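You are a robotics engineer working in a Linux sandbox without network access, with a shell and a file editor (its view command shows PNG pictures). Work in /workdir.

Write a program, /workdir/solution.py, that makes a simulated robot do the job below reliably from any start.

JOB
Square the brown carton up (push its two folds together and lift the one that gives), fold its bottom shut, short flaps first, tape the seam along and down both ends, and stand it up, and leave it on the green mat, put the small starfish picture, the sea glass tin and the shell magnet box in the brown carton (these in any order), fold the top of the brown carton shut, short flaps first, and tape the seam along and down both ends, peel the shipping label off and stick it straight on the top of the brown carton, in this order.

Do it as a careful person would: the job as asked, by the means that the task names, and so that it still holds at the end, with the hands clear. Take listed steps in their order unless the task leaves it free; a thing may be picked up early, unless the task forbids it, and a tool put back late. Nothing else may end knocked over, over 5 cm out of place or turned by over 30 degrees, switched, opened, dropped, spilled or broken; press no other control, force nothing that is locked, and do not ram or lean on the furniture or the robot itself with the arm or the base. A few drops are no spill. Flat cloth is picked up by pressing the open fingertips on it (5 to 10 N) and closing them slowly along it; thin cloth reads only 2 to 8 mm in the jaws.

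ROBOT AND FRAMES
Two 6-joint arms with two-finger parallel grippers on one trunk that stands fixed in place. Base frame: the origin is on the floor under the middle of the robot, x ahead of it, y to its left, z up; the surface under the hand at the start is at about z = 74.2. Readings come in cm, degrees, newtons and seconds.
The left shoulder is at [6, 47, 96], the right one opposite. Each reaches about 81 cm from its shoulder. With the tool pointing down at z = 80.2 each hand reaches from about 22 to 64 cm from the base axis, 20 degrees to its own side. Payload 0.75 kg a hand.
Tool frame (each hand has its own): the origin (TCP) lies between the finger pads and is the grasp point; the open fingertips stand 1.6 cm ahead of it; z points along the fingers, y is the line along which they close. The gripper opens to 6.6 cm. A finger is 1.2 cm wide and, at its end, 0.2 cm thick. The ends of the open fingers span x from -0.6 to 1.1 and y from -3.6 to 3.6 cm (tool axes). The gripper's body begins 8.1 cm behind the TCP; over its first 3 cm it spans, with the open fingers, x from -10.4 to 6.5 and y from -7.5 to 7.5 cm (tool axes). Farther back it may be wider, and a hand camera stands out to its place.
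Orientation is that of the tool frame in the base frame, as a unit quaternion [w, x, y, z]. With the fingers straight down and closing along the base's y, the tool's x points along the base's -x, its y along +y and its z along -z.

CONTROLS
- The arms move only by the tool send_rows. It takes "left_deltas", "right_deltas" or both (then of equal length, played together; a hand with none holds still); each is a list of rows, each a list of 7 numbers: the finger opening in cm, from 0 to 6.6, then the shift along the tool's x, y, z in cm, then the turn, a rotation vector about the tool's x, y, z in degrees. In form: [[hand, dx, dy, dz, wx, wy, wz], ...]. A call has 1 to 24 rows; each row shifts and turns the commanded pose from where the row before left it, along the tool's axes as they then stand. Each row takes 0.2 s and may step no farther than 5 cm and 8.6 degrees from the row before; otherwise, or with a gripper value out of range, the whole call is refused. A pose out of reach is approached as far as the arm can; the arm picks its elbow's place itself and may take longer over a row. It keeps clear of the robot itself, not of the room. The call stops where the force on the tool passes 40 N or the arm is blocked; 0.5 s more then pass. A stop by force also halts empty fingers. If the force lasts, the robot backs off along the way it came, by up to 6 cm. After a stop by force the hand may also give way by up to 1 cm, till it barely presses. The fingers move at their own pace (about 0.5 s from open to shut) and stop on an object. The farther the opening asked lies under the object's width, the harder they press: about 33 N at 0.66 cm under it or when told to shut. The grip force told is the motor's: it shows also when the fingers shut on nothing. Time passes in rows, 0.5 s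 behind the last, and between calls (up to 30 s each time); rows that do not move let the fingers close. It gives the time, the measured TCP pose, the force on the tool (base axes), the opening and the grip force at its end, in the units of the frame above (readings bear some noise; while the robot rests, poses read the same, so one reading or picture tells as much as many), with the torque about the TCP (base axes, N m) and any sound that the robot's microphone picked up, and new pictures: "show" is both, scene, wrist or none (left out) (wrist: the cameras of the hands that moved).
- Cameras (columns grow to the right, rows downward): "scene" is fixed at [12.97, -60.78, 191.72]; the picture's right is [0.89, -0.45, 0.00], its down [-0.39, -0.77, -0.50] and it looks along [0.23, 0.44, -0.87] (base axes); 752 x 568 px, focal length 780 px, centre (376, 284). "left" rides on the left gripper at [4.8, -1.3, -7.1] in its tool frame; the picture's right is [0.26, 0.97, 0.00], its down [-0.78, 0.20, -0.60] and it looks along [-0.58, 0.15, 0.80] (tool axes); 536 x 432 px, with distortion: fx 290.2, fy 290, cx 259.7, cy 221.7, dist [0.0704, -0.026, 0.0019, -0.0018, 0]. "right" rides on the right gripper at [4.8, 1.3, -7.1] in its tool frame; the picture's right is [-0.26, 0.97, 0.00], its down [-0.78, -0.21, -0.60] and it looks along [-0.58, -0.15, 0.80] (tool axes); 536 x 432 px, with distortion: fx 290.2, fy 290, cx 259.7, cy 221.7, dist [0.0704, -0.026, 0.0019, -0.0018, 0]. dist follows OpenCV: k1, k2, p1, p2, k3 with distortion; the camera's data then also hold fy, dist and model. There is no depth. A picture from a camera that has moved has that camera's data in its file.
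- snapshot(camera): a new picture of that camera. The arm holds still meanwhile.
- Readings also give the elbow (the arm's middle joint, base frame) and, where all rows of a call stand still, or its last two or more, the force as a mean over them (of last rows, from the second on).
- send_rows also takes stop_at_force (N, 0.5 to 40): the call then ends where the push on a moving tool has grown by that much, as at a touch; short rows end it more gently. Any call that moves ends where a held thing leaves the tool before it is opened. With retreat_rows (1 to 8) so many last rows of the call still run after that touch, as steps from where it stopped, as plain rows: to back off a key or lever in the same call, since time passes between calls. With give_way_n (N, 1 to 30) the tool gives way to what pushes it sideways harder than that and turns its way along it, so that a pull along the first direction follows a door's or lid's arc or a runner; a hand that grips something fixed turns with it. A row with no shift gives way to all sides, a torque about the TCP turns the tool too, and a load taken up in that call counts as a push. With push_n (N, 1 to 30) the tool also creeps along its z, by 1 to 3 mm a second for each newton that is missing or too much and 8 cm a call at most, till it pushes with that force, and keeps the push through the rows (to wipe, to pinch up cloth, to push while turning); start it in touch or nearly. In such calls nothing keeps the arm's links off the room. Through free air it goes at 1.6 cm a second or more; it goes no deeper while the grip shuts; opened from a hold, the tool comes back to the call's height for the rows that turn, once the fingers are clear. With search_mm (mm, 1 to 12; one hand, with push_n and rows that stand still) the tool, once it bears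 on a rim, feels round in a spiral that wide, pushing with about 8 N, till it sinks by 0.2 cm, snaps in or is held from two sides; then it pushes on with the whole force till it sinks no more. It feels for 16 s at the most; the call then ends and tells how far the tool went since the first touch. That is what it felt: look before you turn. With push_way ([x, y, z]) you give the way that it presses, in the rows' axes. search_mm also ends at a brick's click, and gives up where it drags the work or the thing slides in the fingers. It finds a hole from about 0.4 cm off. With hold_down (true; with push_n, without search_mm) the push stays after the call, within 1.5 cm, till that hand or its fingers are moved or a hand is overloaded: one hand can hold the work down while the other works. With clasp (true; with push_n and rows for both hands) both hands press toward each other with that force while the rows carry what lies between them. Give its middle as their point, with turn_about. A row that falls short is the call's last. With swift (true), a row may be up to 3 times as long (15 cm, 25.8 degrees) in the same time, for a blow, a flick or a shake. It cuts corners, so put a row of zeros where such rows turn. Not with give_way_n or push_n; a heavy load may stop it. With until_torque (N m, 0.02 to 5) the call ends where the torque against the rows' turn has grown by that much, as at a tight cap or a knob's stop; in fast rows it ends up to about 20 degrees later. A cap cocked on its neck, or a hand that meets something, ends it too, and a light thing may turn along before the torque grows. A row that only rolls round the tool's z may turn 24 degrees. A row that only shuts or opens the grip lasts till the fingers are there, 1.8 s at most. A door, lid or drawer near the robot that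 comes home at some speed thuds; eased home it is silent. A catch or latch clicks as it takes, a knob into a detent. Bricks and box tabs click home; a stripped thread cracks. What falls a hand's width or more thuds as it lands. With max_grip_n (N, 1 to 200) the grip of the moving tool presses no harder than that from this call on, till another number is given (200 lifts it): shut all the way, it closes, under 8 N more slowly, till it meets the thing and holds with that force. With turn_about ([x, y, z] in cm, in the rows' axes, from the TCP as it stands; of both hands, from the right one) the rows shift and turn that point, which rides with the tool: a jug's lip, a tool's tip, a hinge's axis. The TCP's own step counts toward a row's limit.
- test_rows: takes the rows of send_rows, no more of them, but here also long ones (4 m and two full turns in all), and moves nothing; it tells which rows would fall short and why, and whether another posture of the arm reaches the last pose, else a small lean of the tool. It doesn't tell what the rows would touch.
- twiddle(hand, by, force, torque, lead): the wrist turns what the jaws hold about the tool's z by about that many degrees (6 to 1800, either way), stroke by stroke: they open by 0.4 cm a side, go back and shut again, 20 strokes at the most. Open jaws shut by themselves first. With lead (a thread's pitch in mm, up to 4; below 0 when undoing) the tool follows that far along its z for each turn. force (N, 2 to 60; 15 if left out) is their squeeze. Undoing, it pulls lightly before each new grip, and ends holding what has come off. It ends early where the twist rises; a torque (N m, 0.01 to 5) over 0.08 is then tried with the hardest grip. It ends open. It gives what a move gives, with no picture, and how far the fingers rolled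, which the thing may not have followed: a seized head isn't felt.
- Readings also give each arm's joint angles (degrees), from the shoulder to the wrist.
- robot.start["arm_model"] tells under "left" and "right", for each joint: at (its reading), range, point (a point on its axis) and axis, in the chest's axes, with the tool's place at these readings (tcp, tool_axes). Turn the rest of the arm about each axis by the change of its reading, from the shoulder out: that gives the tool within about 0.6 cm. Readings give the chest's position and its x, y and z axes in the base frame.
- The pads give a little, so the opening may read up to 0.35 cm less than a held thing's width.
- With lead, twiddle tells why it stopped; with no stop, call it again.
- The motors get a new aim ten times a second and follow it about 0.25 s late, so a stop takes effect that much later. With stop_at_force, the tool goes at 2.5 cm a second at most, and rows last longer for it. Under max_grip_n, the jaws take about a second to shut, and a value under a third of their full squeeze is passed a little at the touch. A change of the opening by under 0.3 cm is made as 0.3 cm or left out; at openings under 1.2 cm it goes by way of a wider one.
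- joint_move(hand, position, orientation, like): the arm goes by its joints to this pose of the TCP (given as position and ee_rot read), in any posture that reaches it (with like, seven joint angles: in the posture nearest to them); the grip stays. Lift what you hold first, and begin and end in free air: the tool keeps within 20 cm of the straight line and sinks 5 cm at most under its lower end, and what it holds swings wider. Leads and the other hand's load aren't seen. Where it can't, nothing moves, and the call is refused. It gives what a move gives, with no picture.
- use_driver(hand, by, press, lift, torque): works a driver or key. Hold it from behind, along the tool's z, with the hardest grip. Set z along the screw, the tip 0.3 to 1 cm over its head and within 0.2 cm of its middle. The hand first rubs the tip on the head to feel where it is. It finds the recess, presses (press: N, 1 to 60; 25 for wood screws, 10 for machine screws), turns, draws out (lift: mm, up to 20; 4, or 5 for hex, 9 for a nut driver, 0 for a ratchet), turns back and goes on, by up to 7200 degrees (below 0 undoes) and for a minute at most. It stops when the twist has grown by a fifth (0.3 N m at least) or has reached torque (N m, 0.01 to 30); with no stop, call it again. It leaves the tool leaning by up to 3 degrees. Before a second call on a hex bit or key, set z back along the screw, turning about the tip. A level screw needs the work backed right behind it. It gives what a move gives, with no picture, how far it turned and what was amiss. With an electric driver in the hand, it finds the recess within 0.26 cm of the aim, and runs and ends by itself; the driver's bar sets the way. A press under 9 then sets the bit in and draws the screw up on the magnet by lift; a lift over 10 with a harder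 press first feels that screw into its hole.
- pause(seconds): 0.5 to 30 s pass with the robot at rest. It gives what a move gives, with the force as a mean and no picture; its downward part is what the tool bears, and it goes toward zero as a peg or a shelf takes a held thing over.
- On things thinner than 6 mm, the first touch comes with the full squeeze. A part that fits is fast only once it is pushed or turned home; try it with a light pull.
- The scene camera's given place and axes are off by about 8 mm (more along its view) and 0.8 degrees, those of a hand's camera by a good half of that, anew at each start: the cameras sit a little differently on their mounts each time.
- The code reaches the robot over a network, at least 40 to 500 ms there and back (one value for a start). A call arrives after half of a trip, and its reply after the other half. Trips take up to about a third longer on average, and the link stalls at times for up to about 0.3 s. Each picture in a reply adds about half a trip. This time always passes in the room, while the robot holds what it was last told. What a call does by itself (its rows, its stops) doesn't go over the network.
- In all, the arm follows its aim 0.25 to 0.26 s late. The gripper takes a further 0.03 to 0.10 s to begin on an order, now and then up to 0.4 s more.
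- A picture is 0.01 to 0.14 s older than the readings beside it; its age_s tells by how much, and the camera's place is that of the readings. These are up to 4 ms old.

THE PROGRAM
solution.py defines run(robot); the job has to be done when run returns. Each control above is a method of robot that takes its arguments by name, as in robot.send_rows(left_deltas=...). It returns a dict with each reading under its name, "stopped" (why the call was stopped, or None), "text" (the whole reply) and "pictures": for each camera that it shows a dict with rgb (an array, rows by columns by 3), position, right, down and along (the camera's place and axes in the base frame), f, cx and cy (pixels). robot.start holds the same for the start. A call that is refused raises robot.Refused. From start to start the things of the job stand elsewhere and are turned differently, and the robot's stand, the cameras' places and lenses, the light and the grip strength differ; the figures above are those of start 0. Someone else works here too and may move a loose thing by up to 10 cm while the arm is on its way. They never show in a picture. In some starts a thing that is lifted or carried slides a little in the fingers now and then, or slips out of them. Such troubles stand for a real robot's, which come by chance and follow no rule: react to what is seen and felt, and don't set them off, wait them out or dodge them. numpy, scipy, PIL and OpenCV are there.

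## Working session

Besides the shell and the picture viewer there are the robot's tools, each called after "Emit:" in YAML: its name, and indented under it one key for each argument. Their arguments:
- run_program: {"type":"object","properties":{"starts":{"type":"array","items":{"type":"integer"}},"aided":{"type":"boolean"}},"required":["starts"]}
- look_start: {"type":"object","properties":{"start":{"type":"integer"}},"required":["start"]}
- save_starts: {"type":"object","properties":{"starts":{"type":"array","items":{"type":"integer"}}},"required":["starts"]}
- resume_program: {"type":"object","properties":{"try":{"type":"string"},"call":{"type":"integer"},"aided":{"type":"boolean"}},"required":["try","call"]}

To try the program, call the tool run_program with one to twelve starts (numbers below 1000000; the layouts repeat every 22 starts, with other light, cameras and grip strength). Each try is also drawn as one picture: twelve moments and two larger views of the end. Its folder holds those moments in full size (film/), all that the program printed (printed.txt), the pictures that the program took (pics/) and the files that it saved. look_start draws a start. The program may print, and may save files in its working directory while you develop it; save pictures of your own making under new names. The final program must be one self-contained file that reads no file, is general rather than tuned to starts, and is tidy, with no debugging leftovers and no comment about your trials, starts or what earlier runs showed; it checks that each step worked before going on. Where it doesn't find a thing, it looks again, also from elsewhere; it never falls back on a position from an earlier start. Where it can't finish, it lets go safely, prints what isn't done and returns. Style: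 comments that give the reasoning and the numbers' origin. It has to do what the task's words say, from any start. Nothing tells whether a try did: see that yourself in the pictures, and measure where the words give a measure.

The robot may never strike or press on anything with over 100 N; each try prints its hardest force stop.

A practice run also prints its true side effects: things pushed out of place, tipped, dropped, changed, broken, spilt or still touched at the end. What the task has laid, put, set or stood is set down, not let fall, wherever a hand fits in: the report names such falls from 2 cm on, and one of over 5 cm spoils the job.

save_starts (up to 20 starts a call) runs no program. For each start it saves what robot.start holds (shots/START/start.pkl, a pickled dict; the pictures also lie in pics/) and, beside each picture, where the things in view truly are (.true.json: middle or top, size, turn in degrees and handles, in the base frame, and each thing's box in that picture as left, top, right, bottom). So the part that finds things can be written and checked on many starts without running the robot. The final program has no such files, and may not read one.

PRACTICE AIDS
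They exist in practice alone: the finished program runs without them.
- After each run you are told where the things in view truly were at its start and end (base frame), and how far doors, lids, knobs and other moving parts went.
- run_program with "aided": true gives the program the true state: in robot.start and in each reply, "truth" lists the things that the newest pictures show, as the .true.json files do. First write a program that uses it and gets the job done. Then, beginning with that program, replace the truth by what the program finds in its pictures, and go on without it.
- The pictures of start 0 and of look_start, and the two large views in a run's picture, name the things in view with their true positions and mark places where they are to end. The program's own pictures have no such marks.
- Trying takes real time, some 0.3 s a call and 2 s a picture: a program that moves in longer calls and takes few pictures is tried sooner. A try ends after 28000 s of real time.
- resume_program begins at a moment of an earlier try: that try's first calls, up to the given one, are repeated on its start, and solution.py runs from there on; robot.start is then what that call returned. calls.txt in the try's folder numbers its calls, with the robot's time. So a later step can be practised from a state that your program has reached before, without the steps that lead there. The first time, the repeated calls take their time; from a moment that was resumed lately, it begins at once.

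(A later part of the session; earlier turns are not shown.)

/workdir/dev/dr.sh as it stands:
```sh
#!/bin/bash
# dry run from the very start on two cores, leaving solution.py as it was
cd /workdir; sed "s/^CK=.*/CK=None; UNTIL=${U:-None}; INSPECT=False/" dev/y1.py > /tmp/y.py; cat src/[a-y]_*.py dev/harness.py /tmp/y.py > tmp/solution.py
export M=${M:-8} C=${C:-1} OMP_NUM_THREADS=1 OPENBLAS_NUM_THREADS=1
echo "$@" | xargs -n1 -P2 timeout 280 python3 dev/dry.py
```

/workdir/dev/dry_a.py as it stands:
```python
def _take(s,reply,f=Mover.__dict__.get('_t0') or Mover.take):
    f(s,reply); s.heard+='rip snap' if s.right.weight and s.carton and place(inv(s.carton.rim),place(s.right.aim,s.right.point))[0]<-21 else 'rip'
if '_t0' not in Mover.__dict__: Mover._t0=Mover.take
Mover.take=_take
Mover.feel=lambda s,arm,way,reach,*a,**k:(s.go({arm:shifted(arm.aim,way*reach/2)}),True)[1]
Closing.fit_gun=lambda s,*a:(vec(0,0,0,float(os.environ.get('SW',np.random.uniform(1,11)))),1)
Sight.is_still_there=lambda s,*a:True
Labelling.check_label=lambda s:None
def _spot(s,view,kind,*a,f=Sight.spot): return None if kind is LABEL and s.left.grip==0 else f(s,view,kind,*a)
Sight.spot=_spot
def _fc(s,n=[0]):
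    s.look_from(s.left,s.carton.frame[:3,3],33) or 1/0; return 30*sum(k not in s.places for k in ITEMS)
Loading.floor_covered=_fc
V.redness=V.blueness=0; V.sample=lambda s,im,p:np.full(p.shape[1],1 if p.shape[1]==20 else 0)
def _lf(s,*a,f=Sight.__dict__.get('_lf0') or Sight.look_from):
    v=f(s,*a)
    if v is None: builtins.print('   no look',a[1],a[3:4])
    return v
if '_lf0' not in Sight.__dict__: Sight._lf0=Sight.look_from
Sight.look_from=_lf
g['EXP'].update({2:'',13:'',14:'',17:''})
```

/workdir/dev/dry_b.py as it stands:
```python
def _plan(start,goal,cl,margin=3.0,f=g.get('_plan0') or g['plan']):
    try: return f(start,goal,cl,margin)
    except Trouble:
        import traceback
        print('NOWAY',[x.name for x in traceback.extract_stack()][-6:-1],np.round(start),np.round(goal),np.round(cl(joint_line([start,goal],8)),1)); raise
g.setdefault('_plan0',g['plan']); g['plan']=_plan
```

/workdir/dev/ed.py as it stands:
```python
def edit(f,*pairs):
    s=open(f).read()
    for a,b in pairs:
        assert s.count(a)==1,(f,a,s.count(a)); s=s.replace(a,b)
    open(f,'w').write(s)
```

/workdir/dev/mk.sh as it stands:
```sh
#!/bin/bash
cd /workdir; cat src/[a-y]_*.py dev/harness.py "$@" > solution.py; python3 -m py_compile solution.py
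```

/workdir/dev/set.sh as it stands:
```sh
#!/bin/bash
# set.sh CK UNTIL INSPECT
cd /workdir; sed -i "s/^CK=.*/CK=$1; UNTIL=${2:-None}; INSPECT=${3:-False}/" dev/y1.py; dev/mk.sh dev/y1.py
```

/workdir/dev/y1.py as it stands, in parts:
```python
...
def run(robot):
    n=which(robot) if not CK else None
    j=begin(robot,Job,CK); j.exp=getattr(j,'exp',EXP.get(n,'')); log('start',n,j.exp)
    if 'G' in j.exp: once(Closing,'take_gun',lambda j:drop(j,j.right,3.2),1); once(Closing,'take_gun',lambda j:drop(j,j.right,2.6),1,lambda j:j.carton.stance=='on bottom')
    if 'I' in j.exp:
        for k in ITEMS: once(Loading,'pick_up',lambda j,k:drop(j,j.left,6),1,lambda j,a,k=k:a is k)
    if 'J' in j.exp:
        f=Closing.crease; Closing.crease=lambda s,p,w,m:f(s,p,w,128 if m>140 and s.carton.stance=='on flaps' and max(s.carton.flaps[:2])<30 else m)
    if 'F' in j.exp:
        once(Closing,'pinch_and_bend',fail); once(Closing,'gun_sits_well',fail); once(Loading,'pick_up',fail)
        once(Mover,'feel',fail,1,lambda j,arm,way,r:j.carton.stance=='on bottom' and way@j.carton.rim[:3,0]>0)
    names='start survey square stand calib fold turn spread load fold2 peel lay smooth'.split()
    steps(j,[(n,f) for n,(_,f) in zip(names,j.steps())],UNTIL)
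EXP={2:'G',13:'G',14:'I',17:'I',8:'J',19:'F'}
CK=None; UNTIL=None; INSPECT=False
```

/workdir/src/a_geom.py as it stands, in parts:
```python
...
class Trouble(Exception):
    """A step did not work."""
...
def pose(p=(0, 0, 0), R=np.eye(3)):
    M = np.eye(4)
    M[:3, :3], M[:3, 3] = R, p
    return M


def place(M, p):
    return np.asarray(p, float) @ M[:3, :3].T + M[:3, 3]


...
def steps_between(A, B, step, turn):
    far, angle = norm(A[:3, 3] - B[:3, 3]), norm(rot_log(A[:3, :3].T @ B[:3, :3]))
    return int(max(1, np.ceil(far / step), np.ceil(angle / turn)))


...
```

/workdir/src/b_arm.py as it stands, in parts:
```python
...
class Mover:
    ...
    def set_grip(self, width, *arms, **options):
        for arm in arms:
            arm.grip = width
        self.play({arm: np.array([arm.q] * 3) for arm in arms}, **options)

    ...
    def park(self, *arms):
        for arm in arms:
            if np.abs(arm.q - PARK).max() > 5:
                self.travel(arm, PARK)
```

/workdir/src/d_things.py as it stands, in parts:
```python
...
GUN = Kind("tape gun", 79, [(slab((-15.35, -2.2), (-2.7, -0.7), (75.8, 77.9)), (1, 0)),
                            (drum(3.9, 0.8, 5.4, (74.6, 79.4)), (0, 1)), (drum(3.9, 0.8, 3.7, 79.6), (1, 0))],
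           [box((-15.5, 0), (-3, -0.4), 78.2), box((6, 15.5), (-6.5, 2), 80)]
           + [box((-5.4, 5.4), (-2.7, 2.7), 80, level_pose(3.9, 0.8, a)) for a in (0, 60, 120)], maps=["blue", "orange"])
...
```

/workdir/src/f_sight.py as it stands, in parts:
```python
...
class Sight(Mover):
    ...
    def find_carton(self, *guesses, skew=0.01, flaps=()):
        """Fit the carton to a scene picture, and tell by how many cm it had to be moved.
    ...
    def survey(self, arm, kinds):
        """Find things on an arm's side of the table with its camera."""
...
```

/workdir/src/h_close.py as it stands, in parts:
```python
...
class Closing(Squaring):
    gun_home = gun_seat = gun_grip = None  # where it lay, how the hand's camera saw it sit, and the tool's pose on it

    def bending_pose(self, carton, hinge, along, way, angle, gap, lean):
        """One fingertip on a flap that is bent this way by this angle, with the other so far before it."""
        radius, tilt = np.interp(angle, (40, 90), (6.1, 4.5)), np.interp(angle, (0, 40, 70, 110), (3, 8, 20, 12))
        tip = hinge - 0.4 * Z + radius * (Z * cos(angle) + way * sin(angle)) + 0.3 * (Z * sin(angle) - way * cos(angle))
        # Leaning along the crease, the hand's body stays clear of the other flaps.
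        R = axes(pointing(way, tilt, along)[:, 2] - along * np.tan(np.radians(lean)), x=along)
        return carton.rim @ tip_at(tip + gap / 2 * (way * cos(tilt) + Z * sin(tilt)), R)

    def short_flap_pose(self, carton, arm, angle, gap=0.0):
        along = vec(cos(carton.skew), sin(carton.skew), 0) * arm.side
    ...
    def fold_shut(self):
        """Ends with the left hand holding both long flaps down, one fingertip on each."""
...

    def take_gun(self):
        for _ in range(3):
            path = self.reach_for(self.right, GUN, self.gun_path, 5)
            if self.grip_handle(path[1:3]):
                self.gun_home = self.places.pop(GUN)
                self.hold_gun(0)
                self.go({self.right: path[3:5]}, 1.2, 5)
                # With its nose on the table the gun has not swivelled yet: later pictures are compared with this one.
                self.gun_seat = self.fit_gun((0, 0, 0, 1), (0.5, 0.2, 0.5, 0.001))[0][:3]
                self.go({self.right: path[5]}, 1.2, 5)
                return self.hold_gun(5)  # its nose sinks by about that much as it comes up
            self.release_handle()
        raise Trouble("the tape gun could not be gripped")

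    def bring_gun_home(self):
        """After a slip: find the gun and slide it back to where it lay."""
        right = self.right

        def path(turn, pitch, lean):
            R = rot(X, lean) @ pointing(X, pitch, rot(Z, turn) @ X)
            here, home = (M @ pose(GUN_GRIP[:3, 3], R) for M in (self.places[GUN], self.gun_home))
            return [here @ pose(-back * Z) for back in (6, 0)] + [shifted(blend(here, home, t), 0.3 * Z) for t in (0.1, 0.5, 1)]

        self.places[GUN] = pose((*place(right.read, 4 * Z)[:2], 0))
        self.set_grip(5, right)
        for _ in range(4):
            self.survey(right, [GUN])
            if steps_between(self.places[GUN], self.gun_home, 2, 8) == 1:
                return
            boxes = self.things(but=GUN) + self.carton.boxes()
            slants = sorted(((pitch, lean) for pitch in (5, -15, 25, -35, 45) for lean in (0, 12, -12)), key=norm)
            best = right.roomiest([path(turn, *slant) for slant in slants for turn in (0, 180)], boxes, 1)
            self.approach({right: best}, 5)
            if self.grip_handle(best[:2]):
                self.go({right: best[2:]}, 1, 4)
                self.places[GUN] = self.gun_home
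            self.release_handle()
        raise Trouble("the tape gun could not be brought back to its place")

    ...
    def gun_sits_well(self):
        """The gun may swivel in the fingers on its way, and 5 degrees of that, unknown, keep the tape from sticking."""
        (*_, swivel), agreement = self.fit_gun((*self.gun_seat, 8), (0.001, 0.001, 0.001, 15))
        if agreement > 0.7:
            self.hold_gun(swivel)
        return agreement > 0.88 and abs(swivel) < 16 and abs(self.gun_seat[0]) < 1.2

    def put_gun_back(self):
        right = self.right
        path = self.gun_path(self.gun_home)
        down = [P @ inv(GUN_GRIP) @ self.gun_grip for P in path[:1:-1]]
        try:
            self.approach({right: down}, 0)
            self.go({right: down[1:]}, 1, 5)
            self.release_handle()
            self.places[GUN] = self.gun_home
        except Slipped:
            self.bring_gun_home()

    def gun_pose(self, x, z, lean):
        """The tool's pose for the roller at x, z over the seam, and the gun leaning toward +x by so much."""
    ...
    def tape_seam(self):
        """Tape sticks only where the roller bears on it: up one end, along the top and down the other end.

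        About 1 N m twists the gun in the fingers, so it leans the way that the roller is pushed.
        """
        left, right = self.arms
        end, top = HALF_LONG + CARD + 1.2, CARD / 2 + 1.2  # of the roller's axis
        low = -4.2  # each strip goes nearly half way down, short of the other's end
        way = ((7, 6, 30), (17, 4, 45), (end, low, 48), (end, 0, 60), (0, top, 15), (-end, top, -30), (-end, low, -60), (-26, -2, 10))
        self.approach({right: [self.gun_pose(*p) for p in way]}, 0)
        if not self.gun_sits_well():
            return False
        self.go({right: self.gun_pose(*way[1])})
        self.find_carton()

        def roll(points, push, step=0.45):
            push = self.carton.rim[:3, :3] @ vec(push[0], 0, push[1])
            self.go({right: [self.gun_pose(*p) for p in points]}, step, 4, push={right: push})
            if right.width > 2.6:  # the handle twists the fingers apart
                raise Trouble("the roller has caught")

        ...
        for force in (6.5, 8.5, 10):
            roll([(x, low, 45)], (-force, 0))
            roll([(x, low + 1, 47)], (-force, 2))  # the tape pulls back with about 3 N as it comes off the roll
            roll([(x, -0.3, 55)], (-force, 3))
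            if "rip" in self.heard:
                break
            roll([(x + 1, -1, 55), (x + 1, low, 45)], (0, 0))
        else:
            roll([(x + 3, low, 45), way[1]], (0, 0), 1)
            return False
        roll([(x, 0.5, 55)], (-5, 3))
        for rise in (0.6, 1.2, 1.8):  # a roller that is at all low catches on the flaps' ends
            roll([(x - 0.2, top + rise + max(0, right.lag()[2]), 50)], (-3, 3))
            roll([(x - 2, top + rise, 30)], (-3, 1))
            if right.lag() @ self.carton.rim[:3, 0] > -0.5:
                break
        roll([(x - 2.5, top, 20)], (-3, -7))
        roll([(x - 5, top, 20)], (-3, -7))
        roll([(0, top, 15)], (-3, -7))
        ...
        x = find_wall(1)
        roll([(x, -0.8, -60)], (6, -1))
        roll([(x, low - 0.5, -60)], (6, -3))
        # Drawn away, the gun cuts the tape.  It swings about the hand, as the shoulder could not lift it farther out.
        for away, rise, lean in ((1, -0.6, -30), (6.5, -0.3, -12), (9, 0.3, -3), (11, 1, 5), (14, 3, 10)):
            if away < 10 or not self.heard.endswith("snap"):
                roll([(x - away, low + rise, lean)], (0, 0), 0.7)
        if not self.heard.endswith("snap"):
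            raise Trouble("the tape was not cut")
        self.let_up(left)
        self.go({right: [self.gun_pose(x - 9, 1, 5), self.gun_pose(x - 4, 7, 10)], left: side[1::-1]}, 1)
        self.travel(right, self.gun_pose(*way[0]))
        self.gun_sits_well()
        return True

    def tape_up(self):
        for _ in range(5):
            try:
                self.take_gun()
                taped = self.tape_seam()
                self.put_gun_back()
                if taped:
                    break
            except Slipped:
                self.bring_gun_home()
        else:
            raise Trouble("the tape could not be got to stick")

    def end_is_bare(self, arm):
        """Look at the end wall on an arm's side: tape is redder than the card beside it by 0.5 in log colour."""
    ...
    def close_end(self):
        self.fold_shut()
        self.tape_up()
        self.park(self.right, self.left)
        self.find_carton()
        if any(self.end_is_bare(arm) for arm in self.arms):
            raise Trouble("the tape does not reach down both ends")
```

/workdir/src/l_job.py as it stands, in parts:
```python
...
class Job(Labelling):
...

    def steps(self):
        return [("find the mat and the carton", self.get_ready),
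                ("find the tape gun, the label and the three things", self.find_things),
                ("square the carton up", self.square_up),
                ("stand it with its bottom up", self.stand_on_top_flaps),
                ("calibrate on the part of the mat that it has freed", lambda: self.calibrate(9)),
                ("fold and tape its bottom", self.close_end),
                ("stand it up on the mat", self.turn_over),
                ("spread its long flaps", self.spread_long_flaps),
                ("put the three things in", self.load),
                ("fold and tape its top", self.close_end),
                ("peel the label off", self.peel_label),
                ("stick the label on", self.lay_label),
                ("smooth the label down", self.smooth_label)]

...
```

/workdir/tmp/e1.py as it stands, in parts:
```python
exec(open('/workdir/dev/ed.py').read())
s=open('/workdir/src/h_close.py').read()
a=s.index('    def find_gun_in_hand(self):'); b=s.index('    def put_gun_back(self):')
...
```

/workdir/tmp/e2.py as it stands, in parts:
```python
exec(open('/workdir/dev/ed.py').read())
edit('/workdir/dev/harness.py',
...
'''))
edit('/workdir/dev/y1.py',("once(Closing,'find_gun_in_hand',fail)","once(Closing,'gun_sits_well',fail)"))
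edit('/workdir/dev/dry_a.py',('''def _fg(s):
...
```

```bash
cd /workdir; for r in 076_start2 076_start13; do echo "#### $r"; grep -n -A16 "INJECT" runs/$r/log.txt | cut -c1-170; done; sed -n 500,530p runs/076_start32/log.txt | cut -c1-150
```

```text
#### 076_start2
131:INJECT after take_gun
132-257  r[ 66.  -40.9  84.5] e[ 0.1  0.  -0.2] F[0 2 0] g3.3
133-    T bb:90 bt:-2 fb:90 ft:4 lb:90 lw:88 rb:90 C[33.9, -12.4, 86.6] y-47 t90 G[1.8 -2.2 -1.6] tw-25,-15
134-258  r[ 66.1 -41.   84.6] e[ 0.1 -0.1 -0.2] F[-1  0 -5] g2.2
135-    T bb:90 bt:-2 fb:90 ft:4 lb:90 lw:88 rb:90 C[33.9, -12.4, 86.6] y-47 t90 G[0.9 -0.2 -3.9] tw-1,-42
136-   in hand [0. 0. 0.] [0. 5. 0.] agree 0.53
137-    T bb:90 bt:-2 fb:90 ft:4 lb:90 lw:88 rb:90 C[33.9, -12.4, 86.6] y-47 t90 G[0.7 -0.1 -4.0] tw5,-47
138-266  r[ 51.4 -19.7  95.7] e[-0.   0.   0.3] F[-4  1 -5] g2.2
139-    T bb:90 bt:-2 fb:90 ft:4 lb:90 lw:88 rb:90 C[33.9, -12.4, 86.6] y-47 t90 G[0.8 -0.1 -4.0] tw5,-47
140-   carton [39.9 -7.2] turn -47.8 skew 90 [90 90 90 90] err [0.2 0.2] turn -0.4 skew 2 agree 0.98 misfit 1763 cpu 0.9
141-    T bb:90 bt:-2 fb:90 ft:4 lb:90 lw:88 rb:90 C[33.9, -12.4, 86.6] y-47 t90 G[0.6 -0.1 -4.1] tw5,-47
142-269  r[ 50.  -18.3  87.7] e[ 0.2 -0.1  0.5] F[ 0  0 -2] g2.2
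143-    T bb:90 bt:-2 fb:90 ft:4 lb:90 lw:88 rb:90 C[33.9, -12.4, 86.6] y-47 t90 G[0.8 -0.0 -4.2] tw5,-47
144-273  r[ 49.5 -17.8  87. ] e[ 0.2 -0.1 -0.2] F[ 5 -1 -6] g2.2
145-    T bb:90 bt:-2 fb:90 ft:4 lb:90 lw:88 rb:90 C[33.9, -12.4, 86.6] y-47 t90 G[0.7 -0.1 -4.1] tw5,-47
146-274  r[ 49.3 -17.4  87. ] e[ 0.2 -0.  -0.2] F[ 4  0 -5] g2.2
147-    T bb:90 bt:-2 fb:90 ft:4 lb:90 lw:88 rb:90 C[33.9, -12.4, 86.6] y-47 t90 G[0.8 -0.1 -4.1] tw4,-47
--
479:INJECT after take_gun
480-656  r[ 67.7 -41.4  84. ] e[-0.1 -0.1 -0.7] F[ 0  0 -5] g2.8
481-    T bb:90 bt:90 fb:90 ft:90 lb:90 lt:90 lw:90 C[46.2, -1.8, 79.2] y-49 t90 G[1.6 -1.6 -1.0] tw-19,-14
482-657  r[ 67.7 -41.3  84.2] e[-0.2 -0.  -0.5] F[ 0  1 -6] g2.2
483-    T bb:90 bt:90 fb:90 ft:90 lb:90 lt:90 lw:90 C[46.2, -1.8, 79.2] y-49 t90 G[1.1 0.0 -3.3] tw-0,-43
484-   in hand [0. 0. 0.] [0. 5. 0.] agree 0.56
485-    T bt:90 ft:90 lt:90 lw:90 rt:90 C[46.2, -1.9, 79.2] y-49 t90 G[1.0 0.0 -3.1] tw5,-44
486-669  r[ 51.2 -19.7  88.3] e[-0.1 -0.1  0.4] F[-4  0 -3] g2.2
487-    T bt:90 ft:90 lt:90 lw:90 rt:90 C[46.2, -1.9, 79.2] y-49 t90 G[1.1 -0.0 -3.2] tw4,-44
488-   carton [40.4 -6.7] turn -49.2 skew 90 [90 90 90 90] err [-0.1 0.2] turn 0.2 skew 0 agree 0.99 misfit 1880 cpu 0.4
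489-    T bt:90 ft:90 lt:90 lw:90 rt:90 C[46.2, -1.9, 79.2] y-49 t90 G[1.1 -0.1 -3.2] tw4,-44
490-672  r[ 50.2 -17.9  80.2] e[ 0.2 -0.   0.5] F[ 0  0 -2] g2.2
491-    T bt:90 ft:90 lt:90 lw:90 rt:90 C[46.2, -1.9, 79.2] y-49 t90 G[0.9 0.0 -3.2] tw4,-44
492-674  r[ 49.5 -17.2  79.5] e[ 0.   0.1 -0.3] F[ 3 -1 -6] g2.2
493-    T bt:90 ft:90 lt:90 lw:90 rt:90 C[46.2, -1.9, 79.2] y-49 t90 G[1.1 0.0 -3.2] tw4,-44
494-675  r[ 49.2 -17.   79.2] e[-0.1  0.  -0.6] F[ 4  0 -7] g2.2
495-    T bt:90 ft:90 lt:90 lw:90 rt:90 C[46.2, -1.9, 79.2] y-49 t90 G[1.0 -0.0 -3.2] tw4,-44
#### 076_start13
137:INJECT after take_gun
138-265  r[ 64.9 -43.   84.3] e[-0.2  0.1 -0.4] F[ 1  0 -6] g3.1
139-    T bb:90 fb:90 ft:3 lb:90 lw:88 C[34.4, -12.2, 86.6] y-46 t90 G[1.1 -1.2 -4.7] tw-11,-38
140-266  r[ 64.9 -43.   84.4] e[-0.1  0.  -0.3] F[1 0 0] g2.3
141-    T bb:90 fb:90 ft:3 lb:90 lw:88 C[34.4, -12.2, 86.6] y-46 t90 G[0.8 -0.4 -5.2] tw-3,-42
142-   in hand [0. 0. 0.] [0. 5. 0.] agree 0.33
143-    T bb:90 fb:90 ft:3 lb:90 lw:88 C[34.4, -12.2, 86.6] y-46 t90 G[1.5 -0.0 -3.8] tw1,-24
144-274  r[ 52.1 -19.1  95.8] e[-0.2 -0.   0.4] F[-5  1 -5] g2.2
145-    T bb:90 fb:90 ft:3 lb:90 lw:88 C[34.4, -12.2, 86.6] y-46 t90 G[1.5 0.1 -3.7] tw2,-23
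146-   carton [40.1 -7.1] turn -45.5 skew 90 [90 90 90 90] err [0.1 0.0] turn 0.5 skew 2 agree 0.98 misfit 513 cpu 0.4
147-    T bb:90 fb:90 ft:3 lb:90 lw:88 C[34.4, -12.2, 86.6] y-46 t90 G[1.5 0.1 -3.9] tw1,-24
148-277  r[ 50.7 -17.8  87.7] e[ 0.1 -0.1  0.5] F[ 1  0 -3] g2.2
149-    T bb:90 fb:90 ft:3 lb:90 lw:88 C[34.4, -12.2, 86.6] y-46 t90 G[1.5 -0.0 -3.8] tw2,-24
150-280  r[ 50.  -17.   86.9] e[ 0.   0.1 -0.3] F[ 4  0 -6] g2.2
151-    T bb:90 fb:90 ft:3 lb:90 lw:88 C[34.4, -12.2, 86.6] y-45 t90 G[1.4 -0.1 -3.8] tw1,-24
152-281  r[ 49.9 -16.8  86.9] e[ 0.1  0.  -0.3] F[ 4  0 -7] g2.2
153-    T bb:90 fb:90 ft:3 lb:90 lw:88 C[34.4, -12.2, 86.6] y-45 t90 G[1.5 -0.0 -3.8] tw1,-23
--
503:INJECT after take_gun
504-728  r[ 68.3 -44.   84.2] e[-0.  -0.2 -0.5] F[-1  0  0] g2.8
505-    T bb:90 bt:90 fb:90 ft:90 lb:90 lt:90 lw:89 C[45.3, -2.1, 79.2] y-48 t90 G[1.7 -1.5 -1.4] tw-18,-14
506-729  r[ 68.4 -44.   84.3] e[ 0.1 -0.2 -0.4] F[ 4 -1  0] g2.2
507-    T bb:90 bt:90 fb:90 ft:90 lb:90 lt:90 lw:89 C[45.3, -2.1, 79.2] y-48 t90 G[1.0 -0.0 -3.4] tw-1,-39
508-   in hand [0. 0. 0.] [0. 5. 0.] agree 0.35
509-    T bt:90 ft:90 lt:90 lw:89 rt:90 C[45.3, -2.1, 79.2] y-48 t90 G[0.6 -0.0 -3.9] tw5,-47
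510-740  r[ 51.4 -20.6  88.3] e[ 0.2 -0.2  0.3] F[-3 -1 -3] g2.2
511-    T bt:90 ft:90 lt:90 lw:89 rt:90 C[45.3, -2.1, 79.2] y-48 t90 G[0.6 -0.0 -3.9] tw5,-46
512-   carton [39.7 -7.5] turn -47.5 skew 90 [90 90 90 90] err [-0.0 -0.3] turn 0.6 skew 1 agree 0.98 misfit 348 cpu 0.4
513-    T bt:90 ft:90 lt:90 lw:89 rt:90 C[45.3, -2.1, 79.2] y-48 t90 G[0.5 -0.1 -4.0] tw5,-47
514-743  r[ 50.1 -18.5  80.3] e[ 0.4 -0.1  0.5] F[ 0  0 -2] g2.2
515-    T bt:90 ft:90 lt:90 lw:89 rt:90 C[45.3, -2.1, 79.2] y-48 t90 G[0.6 -0.0 -4.0] tw5,-46
516-745  r[ 49.2 -18.2  79.3] e[-0.  -0.3 -0.5] F[ 4  0 -7] g2.2
517-    T bt:90 ft:90 lt:90 lw:89 rt:90 C[45.3, -2.1, 79.2] y-48 t90 G[0.6 0.0 -3.9] tw5,-47
518-746  r[ 48.8 -17.8  79.2] e[-0.1 -0.2 -0.6] F[ 3  1 -7] g2.2
519-    T bt:90 ft:90 lt:90 lw:89 rt:90 C[45.3, -2.1, 79.2] y-48 t90 G[0.6 -0.1 -3.9] tw4,-47
659 STOP stopped in row 9 (right hand): the held thing left the tool; the commanded pose is now the measured one
660  r[ 48.8 -30.6 111.3] e[ 0.1 -0.1  0.1] F[-1  0 -1] g5
    T bt:90 ft:90 lt:90 lw:90 rt:90 C[47.7, -0.8, 79.2] y-47 t90
   spot tape gun none 0.39
   spot tape gun none 0.47
   spot tape gun none 0.00
   spot tape gun none 0.44
   spot tape gun none 0.59
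   spot tape gun none 0.14
   spot tape gun none 0.30
   spot tape gun none 0.34
   spot tape gun none 0.40
   spot tape gun none 0.36
   spot tape gun none 0.28
TROUBLE close_end _tape tape_up put_gun_back bring_gun_home survey Trouble the tape gun was not found
701  l[44.5  4.8 90.9] e[-0.1  0.1 -0.2] F[ 3 -1  0] g2
702  l[44.8  9.7 95. ] e[-0.1  0.  -1.1] F[ 4 -2 -1] g2
703  r[ 30.6 -51.2 106.5] e[-0.  -0.1 -0.4] F[0 1 1] g6.6
704  r[ 33.9 -52.6 112.7] e[ 0.2 -0.  -0.4] F[-2  2 -2] g6.6
   backed off 707
   carton [42.1 -5.9] turn -47.6 skew 90 [86. 84. 60. 33.] err [-0.0 0.0] turn -0.3 skew 1 agree 0.99 misfit 2574 cpu 1.8
    T  C[47.7, -0.8, 79.2] y-47 t90
   carton [42.1 -5.9] turn -47.4 skew 90 [86. 84. 60. 33.] err [-0.0 0.0] turn -0.1 skew 1 agree 0.99 misfit 2414 cpu 0.3
    T bt:90 ft:90 lt:90 lw:90 rt:90 C[47.7, -0.8, 79.2] y-47 t90
718  l[48.1 -0.2 88.8] e[-0.2  0.  -0. ] F[ 4 -4 -1] g0 r[ 36.  -11.6  89.1] e[0.1 0.  0.2] F[-1 -1  1] g0
719  l[45.1 -2.7 88.6] e[-0.9 -0.3 -0.4] F[ 2 -3 -2] g0 r[38.4 -9.5 89. ] e[ 0.1 -0.1  0. ] F[ 3  2 -1] g0
720  l[44.8 -3.  88.6] e[-0.8 -0.3 -0.2] F[ 1 -1  1] g0 r[38.8 -9.2 88.8] e[ 0.2 -0.1  0.1] F[-2 -2  0] g0
721  l[43.5 -4.1 84.6] e[-0.1  0.4  0.1] F[-4  5  5] g0 r[40.7 -7.6 84.5] e[ 0.  -0.4  0.1] F[-6 -6  8] g0
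    T bt:90 ft:90 lt:90 lw:90 rt:90 C[47.7, -0.7, 79.2] y-47 t90
722  r[40.7 -7.4 84.6] e[ 0.1 -0.2  0.1] F[-3 -2 10] g0
   carton [42.1 -5.8] turn -47.3 skew 90 [90 90 90 90] err [-0.0 0.0] turn 0.0 skew 1 agree 0.98 misfit 2020 cpu 0.4
```

View /workdir/runs/076_start32/film.png

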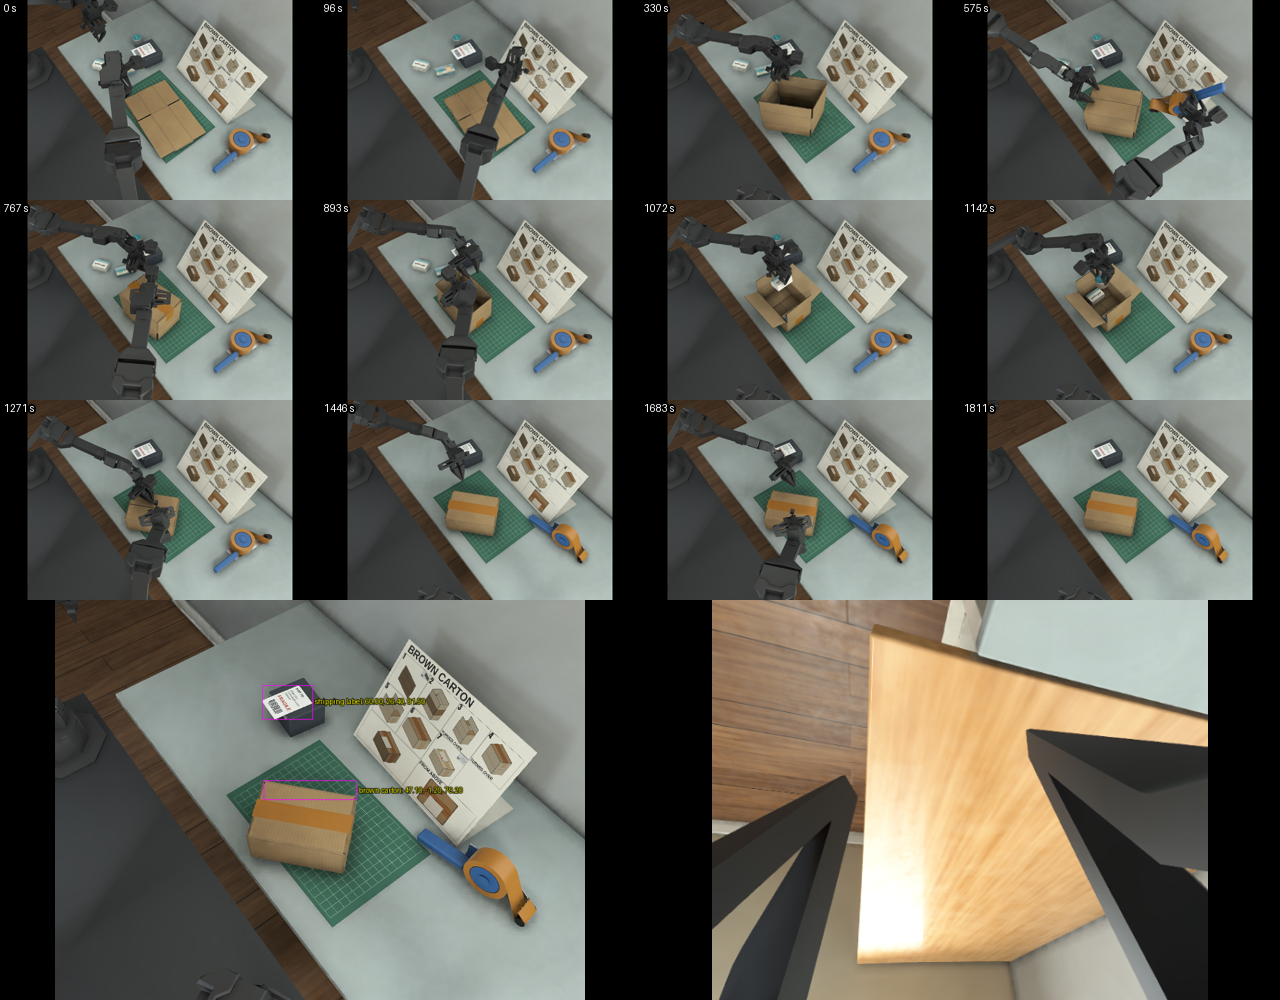

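```bash
cd /workdir; cat > tmp/e3.py <<'EOF'
exec(open('/workdir/dev/ed.py').read())
edit('/workdir/src/h_close.py',
('''    gun_home = gun_seat = gun_grip = None  # where it lay, how the hand's camera saw it sit, and the tool's pose on it
''','''    gun_home = gun_seat = gun_grip = None  # where it lay, how the hand's camera saw it sit, and the tool's pose on it
    gun_astray = False  # it has slipped and is not back yet
    taped = None  # the stance in which the carton was last taped
'''),
('''    def take_gun(self):
        for _ in range(3):
''','''    def take_gun(self):
        self.bring_gun_home()
        for _ in range(3):
'''),
('''    def bring_gun_home(self):
        """After a slip: find the gun and slide it back to where it lay."""
''','''    def note_gun_slipped(self):
        self.gun_astray, self.places[GUN] = True, pose((*place(self.right.read, 4 * Z)[:2], 0))
        self.set_grip(5, self.right)

    def bring_gun_home(self):
        """After a slip: find the gun and slide it back to where it lay."""
'''),
('''        self.places[GUN] = pose((*place(right.read, 4 * Z)[:2], 0))
        self.set_grip(5, right)
        for _ in range(4):
            self.survey(right, [GUN])
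            if steps_between(self.places[GUN], self.gun_home, 2, 8) == 1:
                return
''','''        for _ in range(4):
            if self.gun_astray:
                self.survey(right, [GUN])
                self.gun_astray = steps_between(self.places[GUN], self.gun_home, 2, 8) > 1
            if not self.gun_astray:
                return
'''),
('''        except Slipped:
            self.bring_gun_home()

    def gun_pose''','''        except Slipped:
            self.note_gun_slipped()

    def gun_pose'''),
('''        if not self.gun_sits_well():
            return False
''','''        if not self.gun_sits_well():
            return
'''),
('''            roll([(x + 3, low, 45), way[1]], (0, 0), 1)
            return False
''','''            return roll([(x + 3, low, 45), way[1]], (0, 0), 1)
'''),
('''            raise Trouble("the tape was not cut")
''','''            raise Trouble("the tape was not cut")
        self.taped = self.carton.stance
'''),
('''        self.gun_sits_well()
        return True
''','''        self.gun_sits_well()
'''),
('''                taped = self.tape_seam()
                self.put_gun_back()
                if taped:
                    break
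            except Slipped:
                self.bring_gun_home()
        else:
            raise Trouble("the tape could not be got to stick")
''','''                self.tape_seam()
                self.put_gun_back()
            except Slipped:
                self.note_gun_slipped()
            if self.taped == self.carton.stance:
                return self.bring_gun_home()
        raise Trouble("the tape could not be got to stick")
'''),
('''        self.fold_shut()
        self.tape_up()
        self.park(self.right, self.left)
        self.find_carton()
        if any(self.end_is_bare(arm) for arm in self.arms):
''','''        if self.taped != self.carton.stance:
            self.fold_shut()
            self.tape_up()
        self.park(self.right, self.left)
        self.find_carton()
        if any(self.end_is_bare(arm) for arm in self.arms):
            self.taped = None
'''))
edit('/workdir/src/l_job.py',
('''                ("smooth the label down", self.smooth_label)]''','''                ("smooth the label down", self.smooth_label),
                ("leave the tape gun in its place", self.clear_up)]'''),
('''    def steps(self):''','''    def clear_up(self):
        self.bring_gun_home()
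        self.park(self.right, self.left)

    def steps(self):'''))
edit('/workdir/dev/y1.py',("peel lay smooth'","peel lay smooth clear'"),("EXP={2:'G',13:'G',14:'I',17:'I',8:'J',19:'F'}","EXP={}"))
EOF
python3 tmp/e3.py; sed -i "s/^g\['EXP'\].update.*$//" dev/dry_b.py dev/dry_a.py; (dev/dr.sh 0 1 2 3 4 5 6 7 8 9 10 11 12 13 14 15 16 17 18 19 2>&1 | cut -c1-330)
```

```text
1 21s cpu == end call 440 t 1049 tw 12 5 3 3 12 12 1 12 take_gun.r:9/-2.1/s39 tape_seam.r:27/-1.4/s23 put_gun_back.r:9/-2.9/s24 turn_over.l:25/0.6/s34 turn_over.r:3/1.3/s48 load.l:20/-2.2/s21 peel_label.l:25/-1.4/s15
0 25s cpu == end call 432 t 1046 tw 12 1 5 5 5 12 10 2 5 4 12 take_gun.r:12/-5.1/s48 tape_seam.r:24/0.7/s28 put_gun_back.r:16/-4.9/s41 turn_over.l:10/1.0/s42 load.l:21/-2.2/s28 peel_label.l:21/-1.4/s33
2 20s cpu == end call 452 t 1050 tw 11 4 12 10 3 12 stand_on_top.l:20/0.9/s42 take_gun.r:10/-2.1/s30 tape_seam.r:26/0.1/s27 put_gun_back.r:9/-2.9/s32 load.l:10/-2.2/s21 peel_label.l:19/-1.4/s14
3 19s cpu == end call 443 t 1042 tw 12 5 4 4 7 12 11 3 12 fold_shut.l:10/9.9/s9 take_gun.r:14/-2.1/s30 tape_seam.r:23/0.5/s25 tape_seam.l:24/10.8/s9 put_gun_back.r:13/-2.9/s20 turn_over.l:17/0.7/s46 load.l:15/-2.2/s32 peel_label.l:25/-1.4/s16
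4 20s cpu == end call 451 t 1047 tw 12 5 5 5 4 3 12 11 5 12 square_up.l:13/-0.5/s26 fold_shut.l:7/9.4/s10 take_gun.r:11/-2.1/s28 tape_seam.r:24/0.8/s23 put_gun_back.r:9/-2.9/s18 turn_over.l:22/0.8/s46 load.l:12/-2.2/s27 peel_label.l:32/-1.4/s34
5 19s cpu == end call 440 t 1042 tw 12 4 4 8 12 11 3 12 square_up.l:5/-0.5/s30 square_up.r:34/4.5/s9 take_gun.r:9/-2.1/s29 tape_seam.r:28/-0.6/s21 put_gun_back.r:8/-2.9/s22 turn_over.l:16/0.7/s47 load.l:6/-2.2/s31 peel_label.l:31/-1.4/s16
6 20s cpu == end call 446 t 1047 tw 12 6 6 5 6 12 11 1 12 square_up.l:14/-0.1/s26 take_gun.r:9/-2.1/s29 tape_seam.r:27/0.2/s26 put_gun_back.r:8/-2.9/s19 turn_over.l:11/0.6/s45 load.l:4/-2.2/s22 peel_label.l:30/-1.4/s32
7 18s cpu == end call 430 t 1037 tw 11 2 12 11 1 12 square_up.l:8/2.5/s33 take_gun.r:14/-2.1/s35 tape_seam.r:26/0.7/s27 put_gun_back.r:14/-2.9/s32 turn_over.l:16/0.0/s47 turn_over.r:18/0.8/s48 load.l:14/-2.2/s31 peel_label.l:19/-1.6/s19
8 21s cpu == end call 439 t 1053 tw 12 3 4 4 4 12 11 1 3 10 12 square_up.l:2/2.2/s33 fold_shut.l:8/9.6/s14 take_gun.r:15/-2.1/s49 tape_seam.r:26/1.0/s22 put_gun_back.r:16/-2.9/s41 turn_over.l:7/1.0/s45 load.l:19/-2.2/s29 peel_label.l:20/-1.4/s33
9 20s cpu == end call 442 t 1049 tw 12 1 2 5 6 5 12 11 1 1 5 12 square_up.l:13/0.1/s22 take_gun.r:9/-2.1/s34 tape_seam.r:25/0.1/s25 put_gun_back.r:11/-2.9/s19 turn_over.l:19/0.9/s47 load.l:15/-2.2/s27 peel_label.l:21/-1.5/s30
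10 17s cpu == end call 435 t 1042 tw 13 5 5 6 5 15 14 3 15 square_up.l:6/2.5/s34 fold_shut.l:7/9.8/s13 take_gun.r:9/-4.1/s51 put_gun_back.r:10/-4.3/s46 load.l:6/-2.2/s28 peel_label.l:30/-1.5/s30
11 19s cpu == end call 438 t 1036 tw 11 5 3 4 2 12 11 1 12 fold_shut.l:6/9.9/s12 take_gun.r:12/-2.1/s36 tape_seam.r:28/0.7/s15 put_gun_back.r:12/-2.9/s31 turn_over.l:21/0.3/s39 load.l:8/-2.2/s39 peel_label.l:19/-1.4/s38
12 18s cpu == end call 451 t 1055 tw 11 4 4 6 12 11 4 6 6 6 5 12 fold_shut.l:3/10.0/s9 take_gun.r:8/-2.1/s37 tape_seam.l:21/12.1/s10 put_gun_back.r:8/-2.9/s24 turn_over.l:23/0.4/s47 load.l:9/-2.2/s44 peel_label.l:23/-1.4/s26
13 18s cpu == end call 440 t 1041 tw 12 0 1 3 3 12 12 2 1 3 12 fold_shut.l:9/10.0/s10 take_gun.r:23/-2.1/s37 tape_seam.r:23/0.5/s16 tape_seam.l:26/10.5/s10 put_gun_back.r:10/-2.9/s29 turn_over.r:5/0.8/s48 load.l:16/-2.2/s20 peel_label.l:29/-1.4/s16
14 18s cpu == end call 446 t 1038 tw 11 4 5 9 12 11 5 12 square_up.l:5/2.2/s30 square_up.r:25/2.1/s7 stand_on_top.l:1/3.8/s26 take_gun.r:16/-2.1/s29 tape_seam.r:27/0.6/s22 put_gun_back.r:15/-2.9/s23 turn_over.l:20/0.7/s47 load.l:15/-2.3/s21 peel_label.l:24/-1.4/s15
15 18s cpu == end call 447 t 1044 tw 11 3 3 2 0 12 11 5 6 7 4 12 square_up.l:4/0.6/s34 stand_on_top.l:7/4.2/s27 fold_shut.l:4/8.4/s12 take_gun.r:11/-2.1/s36 put_gun_back.r:12/-2.9/s24 turn_over.l:16/0.4/s34 turn_over.r:12/0.8/s49 load.l:11/-2.2/s35 peel_label.l:24/-1.4/s35
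16 16s cpu == end call 434 t 1028 tw 11 6 6 5 6 12 11 1 12 square_up.l:5/0.8/s33 stand_on_top.l:7/5.1/s27 fold_shut.l:3/8.7/s10 take_gun.r:3/-2.1/s36 tape_seam.r:24/0.5/s25 put_gun_back.r:4/-2.9/s26 turn_over.l:14/0.8/s34 load.l:5/-2.2/s32 peel_label.l:27/-1.5/s20
17 25s cpu == end call 436 t 1046 tw 13 1 1 2 2 13 11 4 1 3 12 fold_shut.l:7/11.5/s12 fold_shut.r:2/11.4/s25 take_gun.r:12/-3.4/s52 tape_seam.r:26/0.6/s13 put_gun_back.r:13/-3.7/s47 load.l:7/-2.2/s32 peel_label.l:15/-1.4/s39
18 18s cpu == end call 445 t 1040 tw 12 3 3 4 3 2 12 11 5 12 square_up.l:17/-0.4/s27 stand_on_top.l:19/0.5/s40 take_gun.r:12/-2.1/s29 tape_seam.r:25/0.9/s19 put_gun_back.r:10/-2.9/s18 load.l:22/-2.2/s18 peel_label.l:34/-1.4/s29
19 18s cpu == end call 450 t 1042 tw 12 4 3 6 12 11 5 6 7 7 12 take_gun.r:12/-2.1/s29 tape_seam.r:24/0.6/s20 put_gun_back.r:10/-2.9/s16 turn_over.l:19/-0.2/s46 load.l:17/-2.2/s22 peel_label.l:30/-1.4/s28
```

```bash
cd /workdir; ls runs | grep "^075" | tr '\n' ' '; dev/set.sh None None False; tail -3 solution.py; cat dev/sum.sh
```

```text
075_start0 075_start1 075_start10 075_start11 075_start12 075_start3 075_start4 075_start5 075_start6 075_start7 075_start8 075_start9     steps(j,[(n,f) for n,(_,f) in zip(names,j.steps())],UNTIL)
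EXP={}
CK=None; UNTIL=None; INSPECT=False
#!/bin/bash
# one or two lines per start of a batch
cd /workdir/runs; for r in $(ls -d $1_* | sort -t t -k3 -n); do echo "## ${r#*start} $(grep -h '^==' $r/log.txt | tail -1 | cut -c4-) | $(grep -h 'STOP\|thud\|INJECT\|GAVE\|bare.*True' $r/log.txt | sed 's/STOP stopped in row//; s/; the commanded.*//; s/!! heard://; s/the held thing left the tool/LEFT/; s/ hand)//' | cut -c1-60 | tr '\n' ';' | cut -c1-300)"; grep -h TROUBLE $r/log.txt | cut -c9-200; grep -q 'File "' $r/log.txt && { grep 'File "' $r/log.txt | sed 's/.*, in //' | tr '\n' ' '; grep -v '^$' $r/log.txt | tail -1 | cut -c1-200; }; done
```

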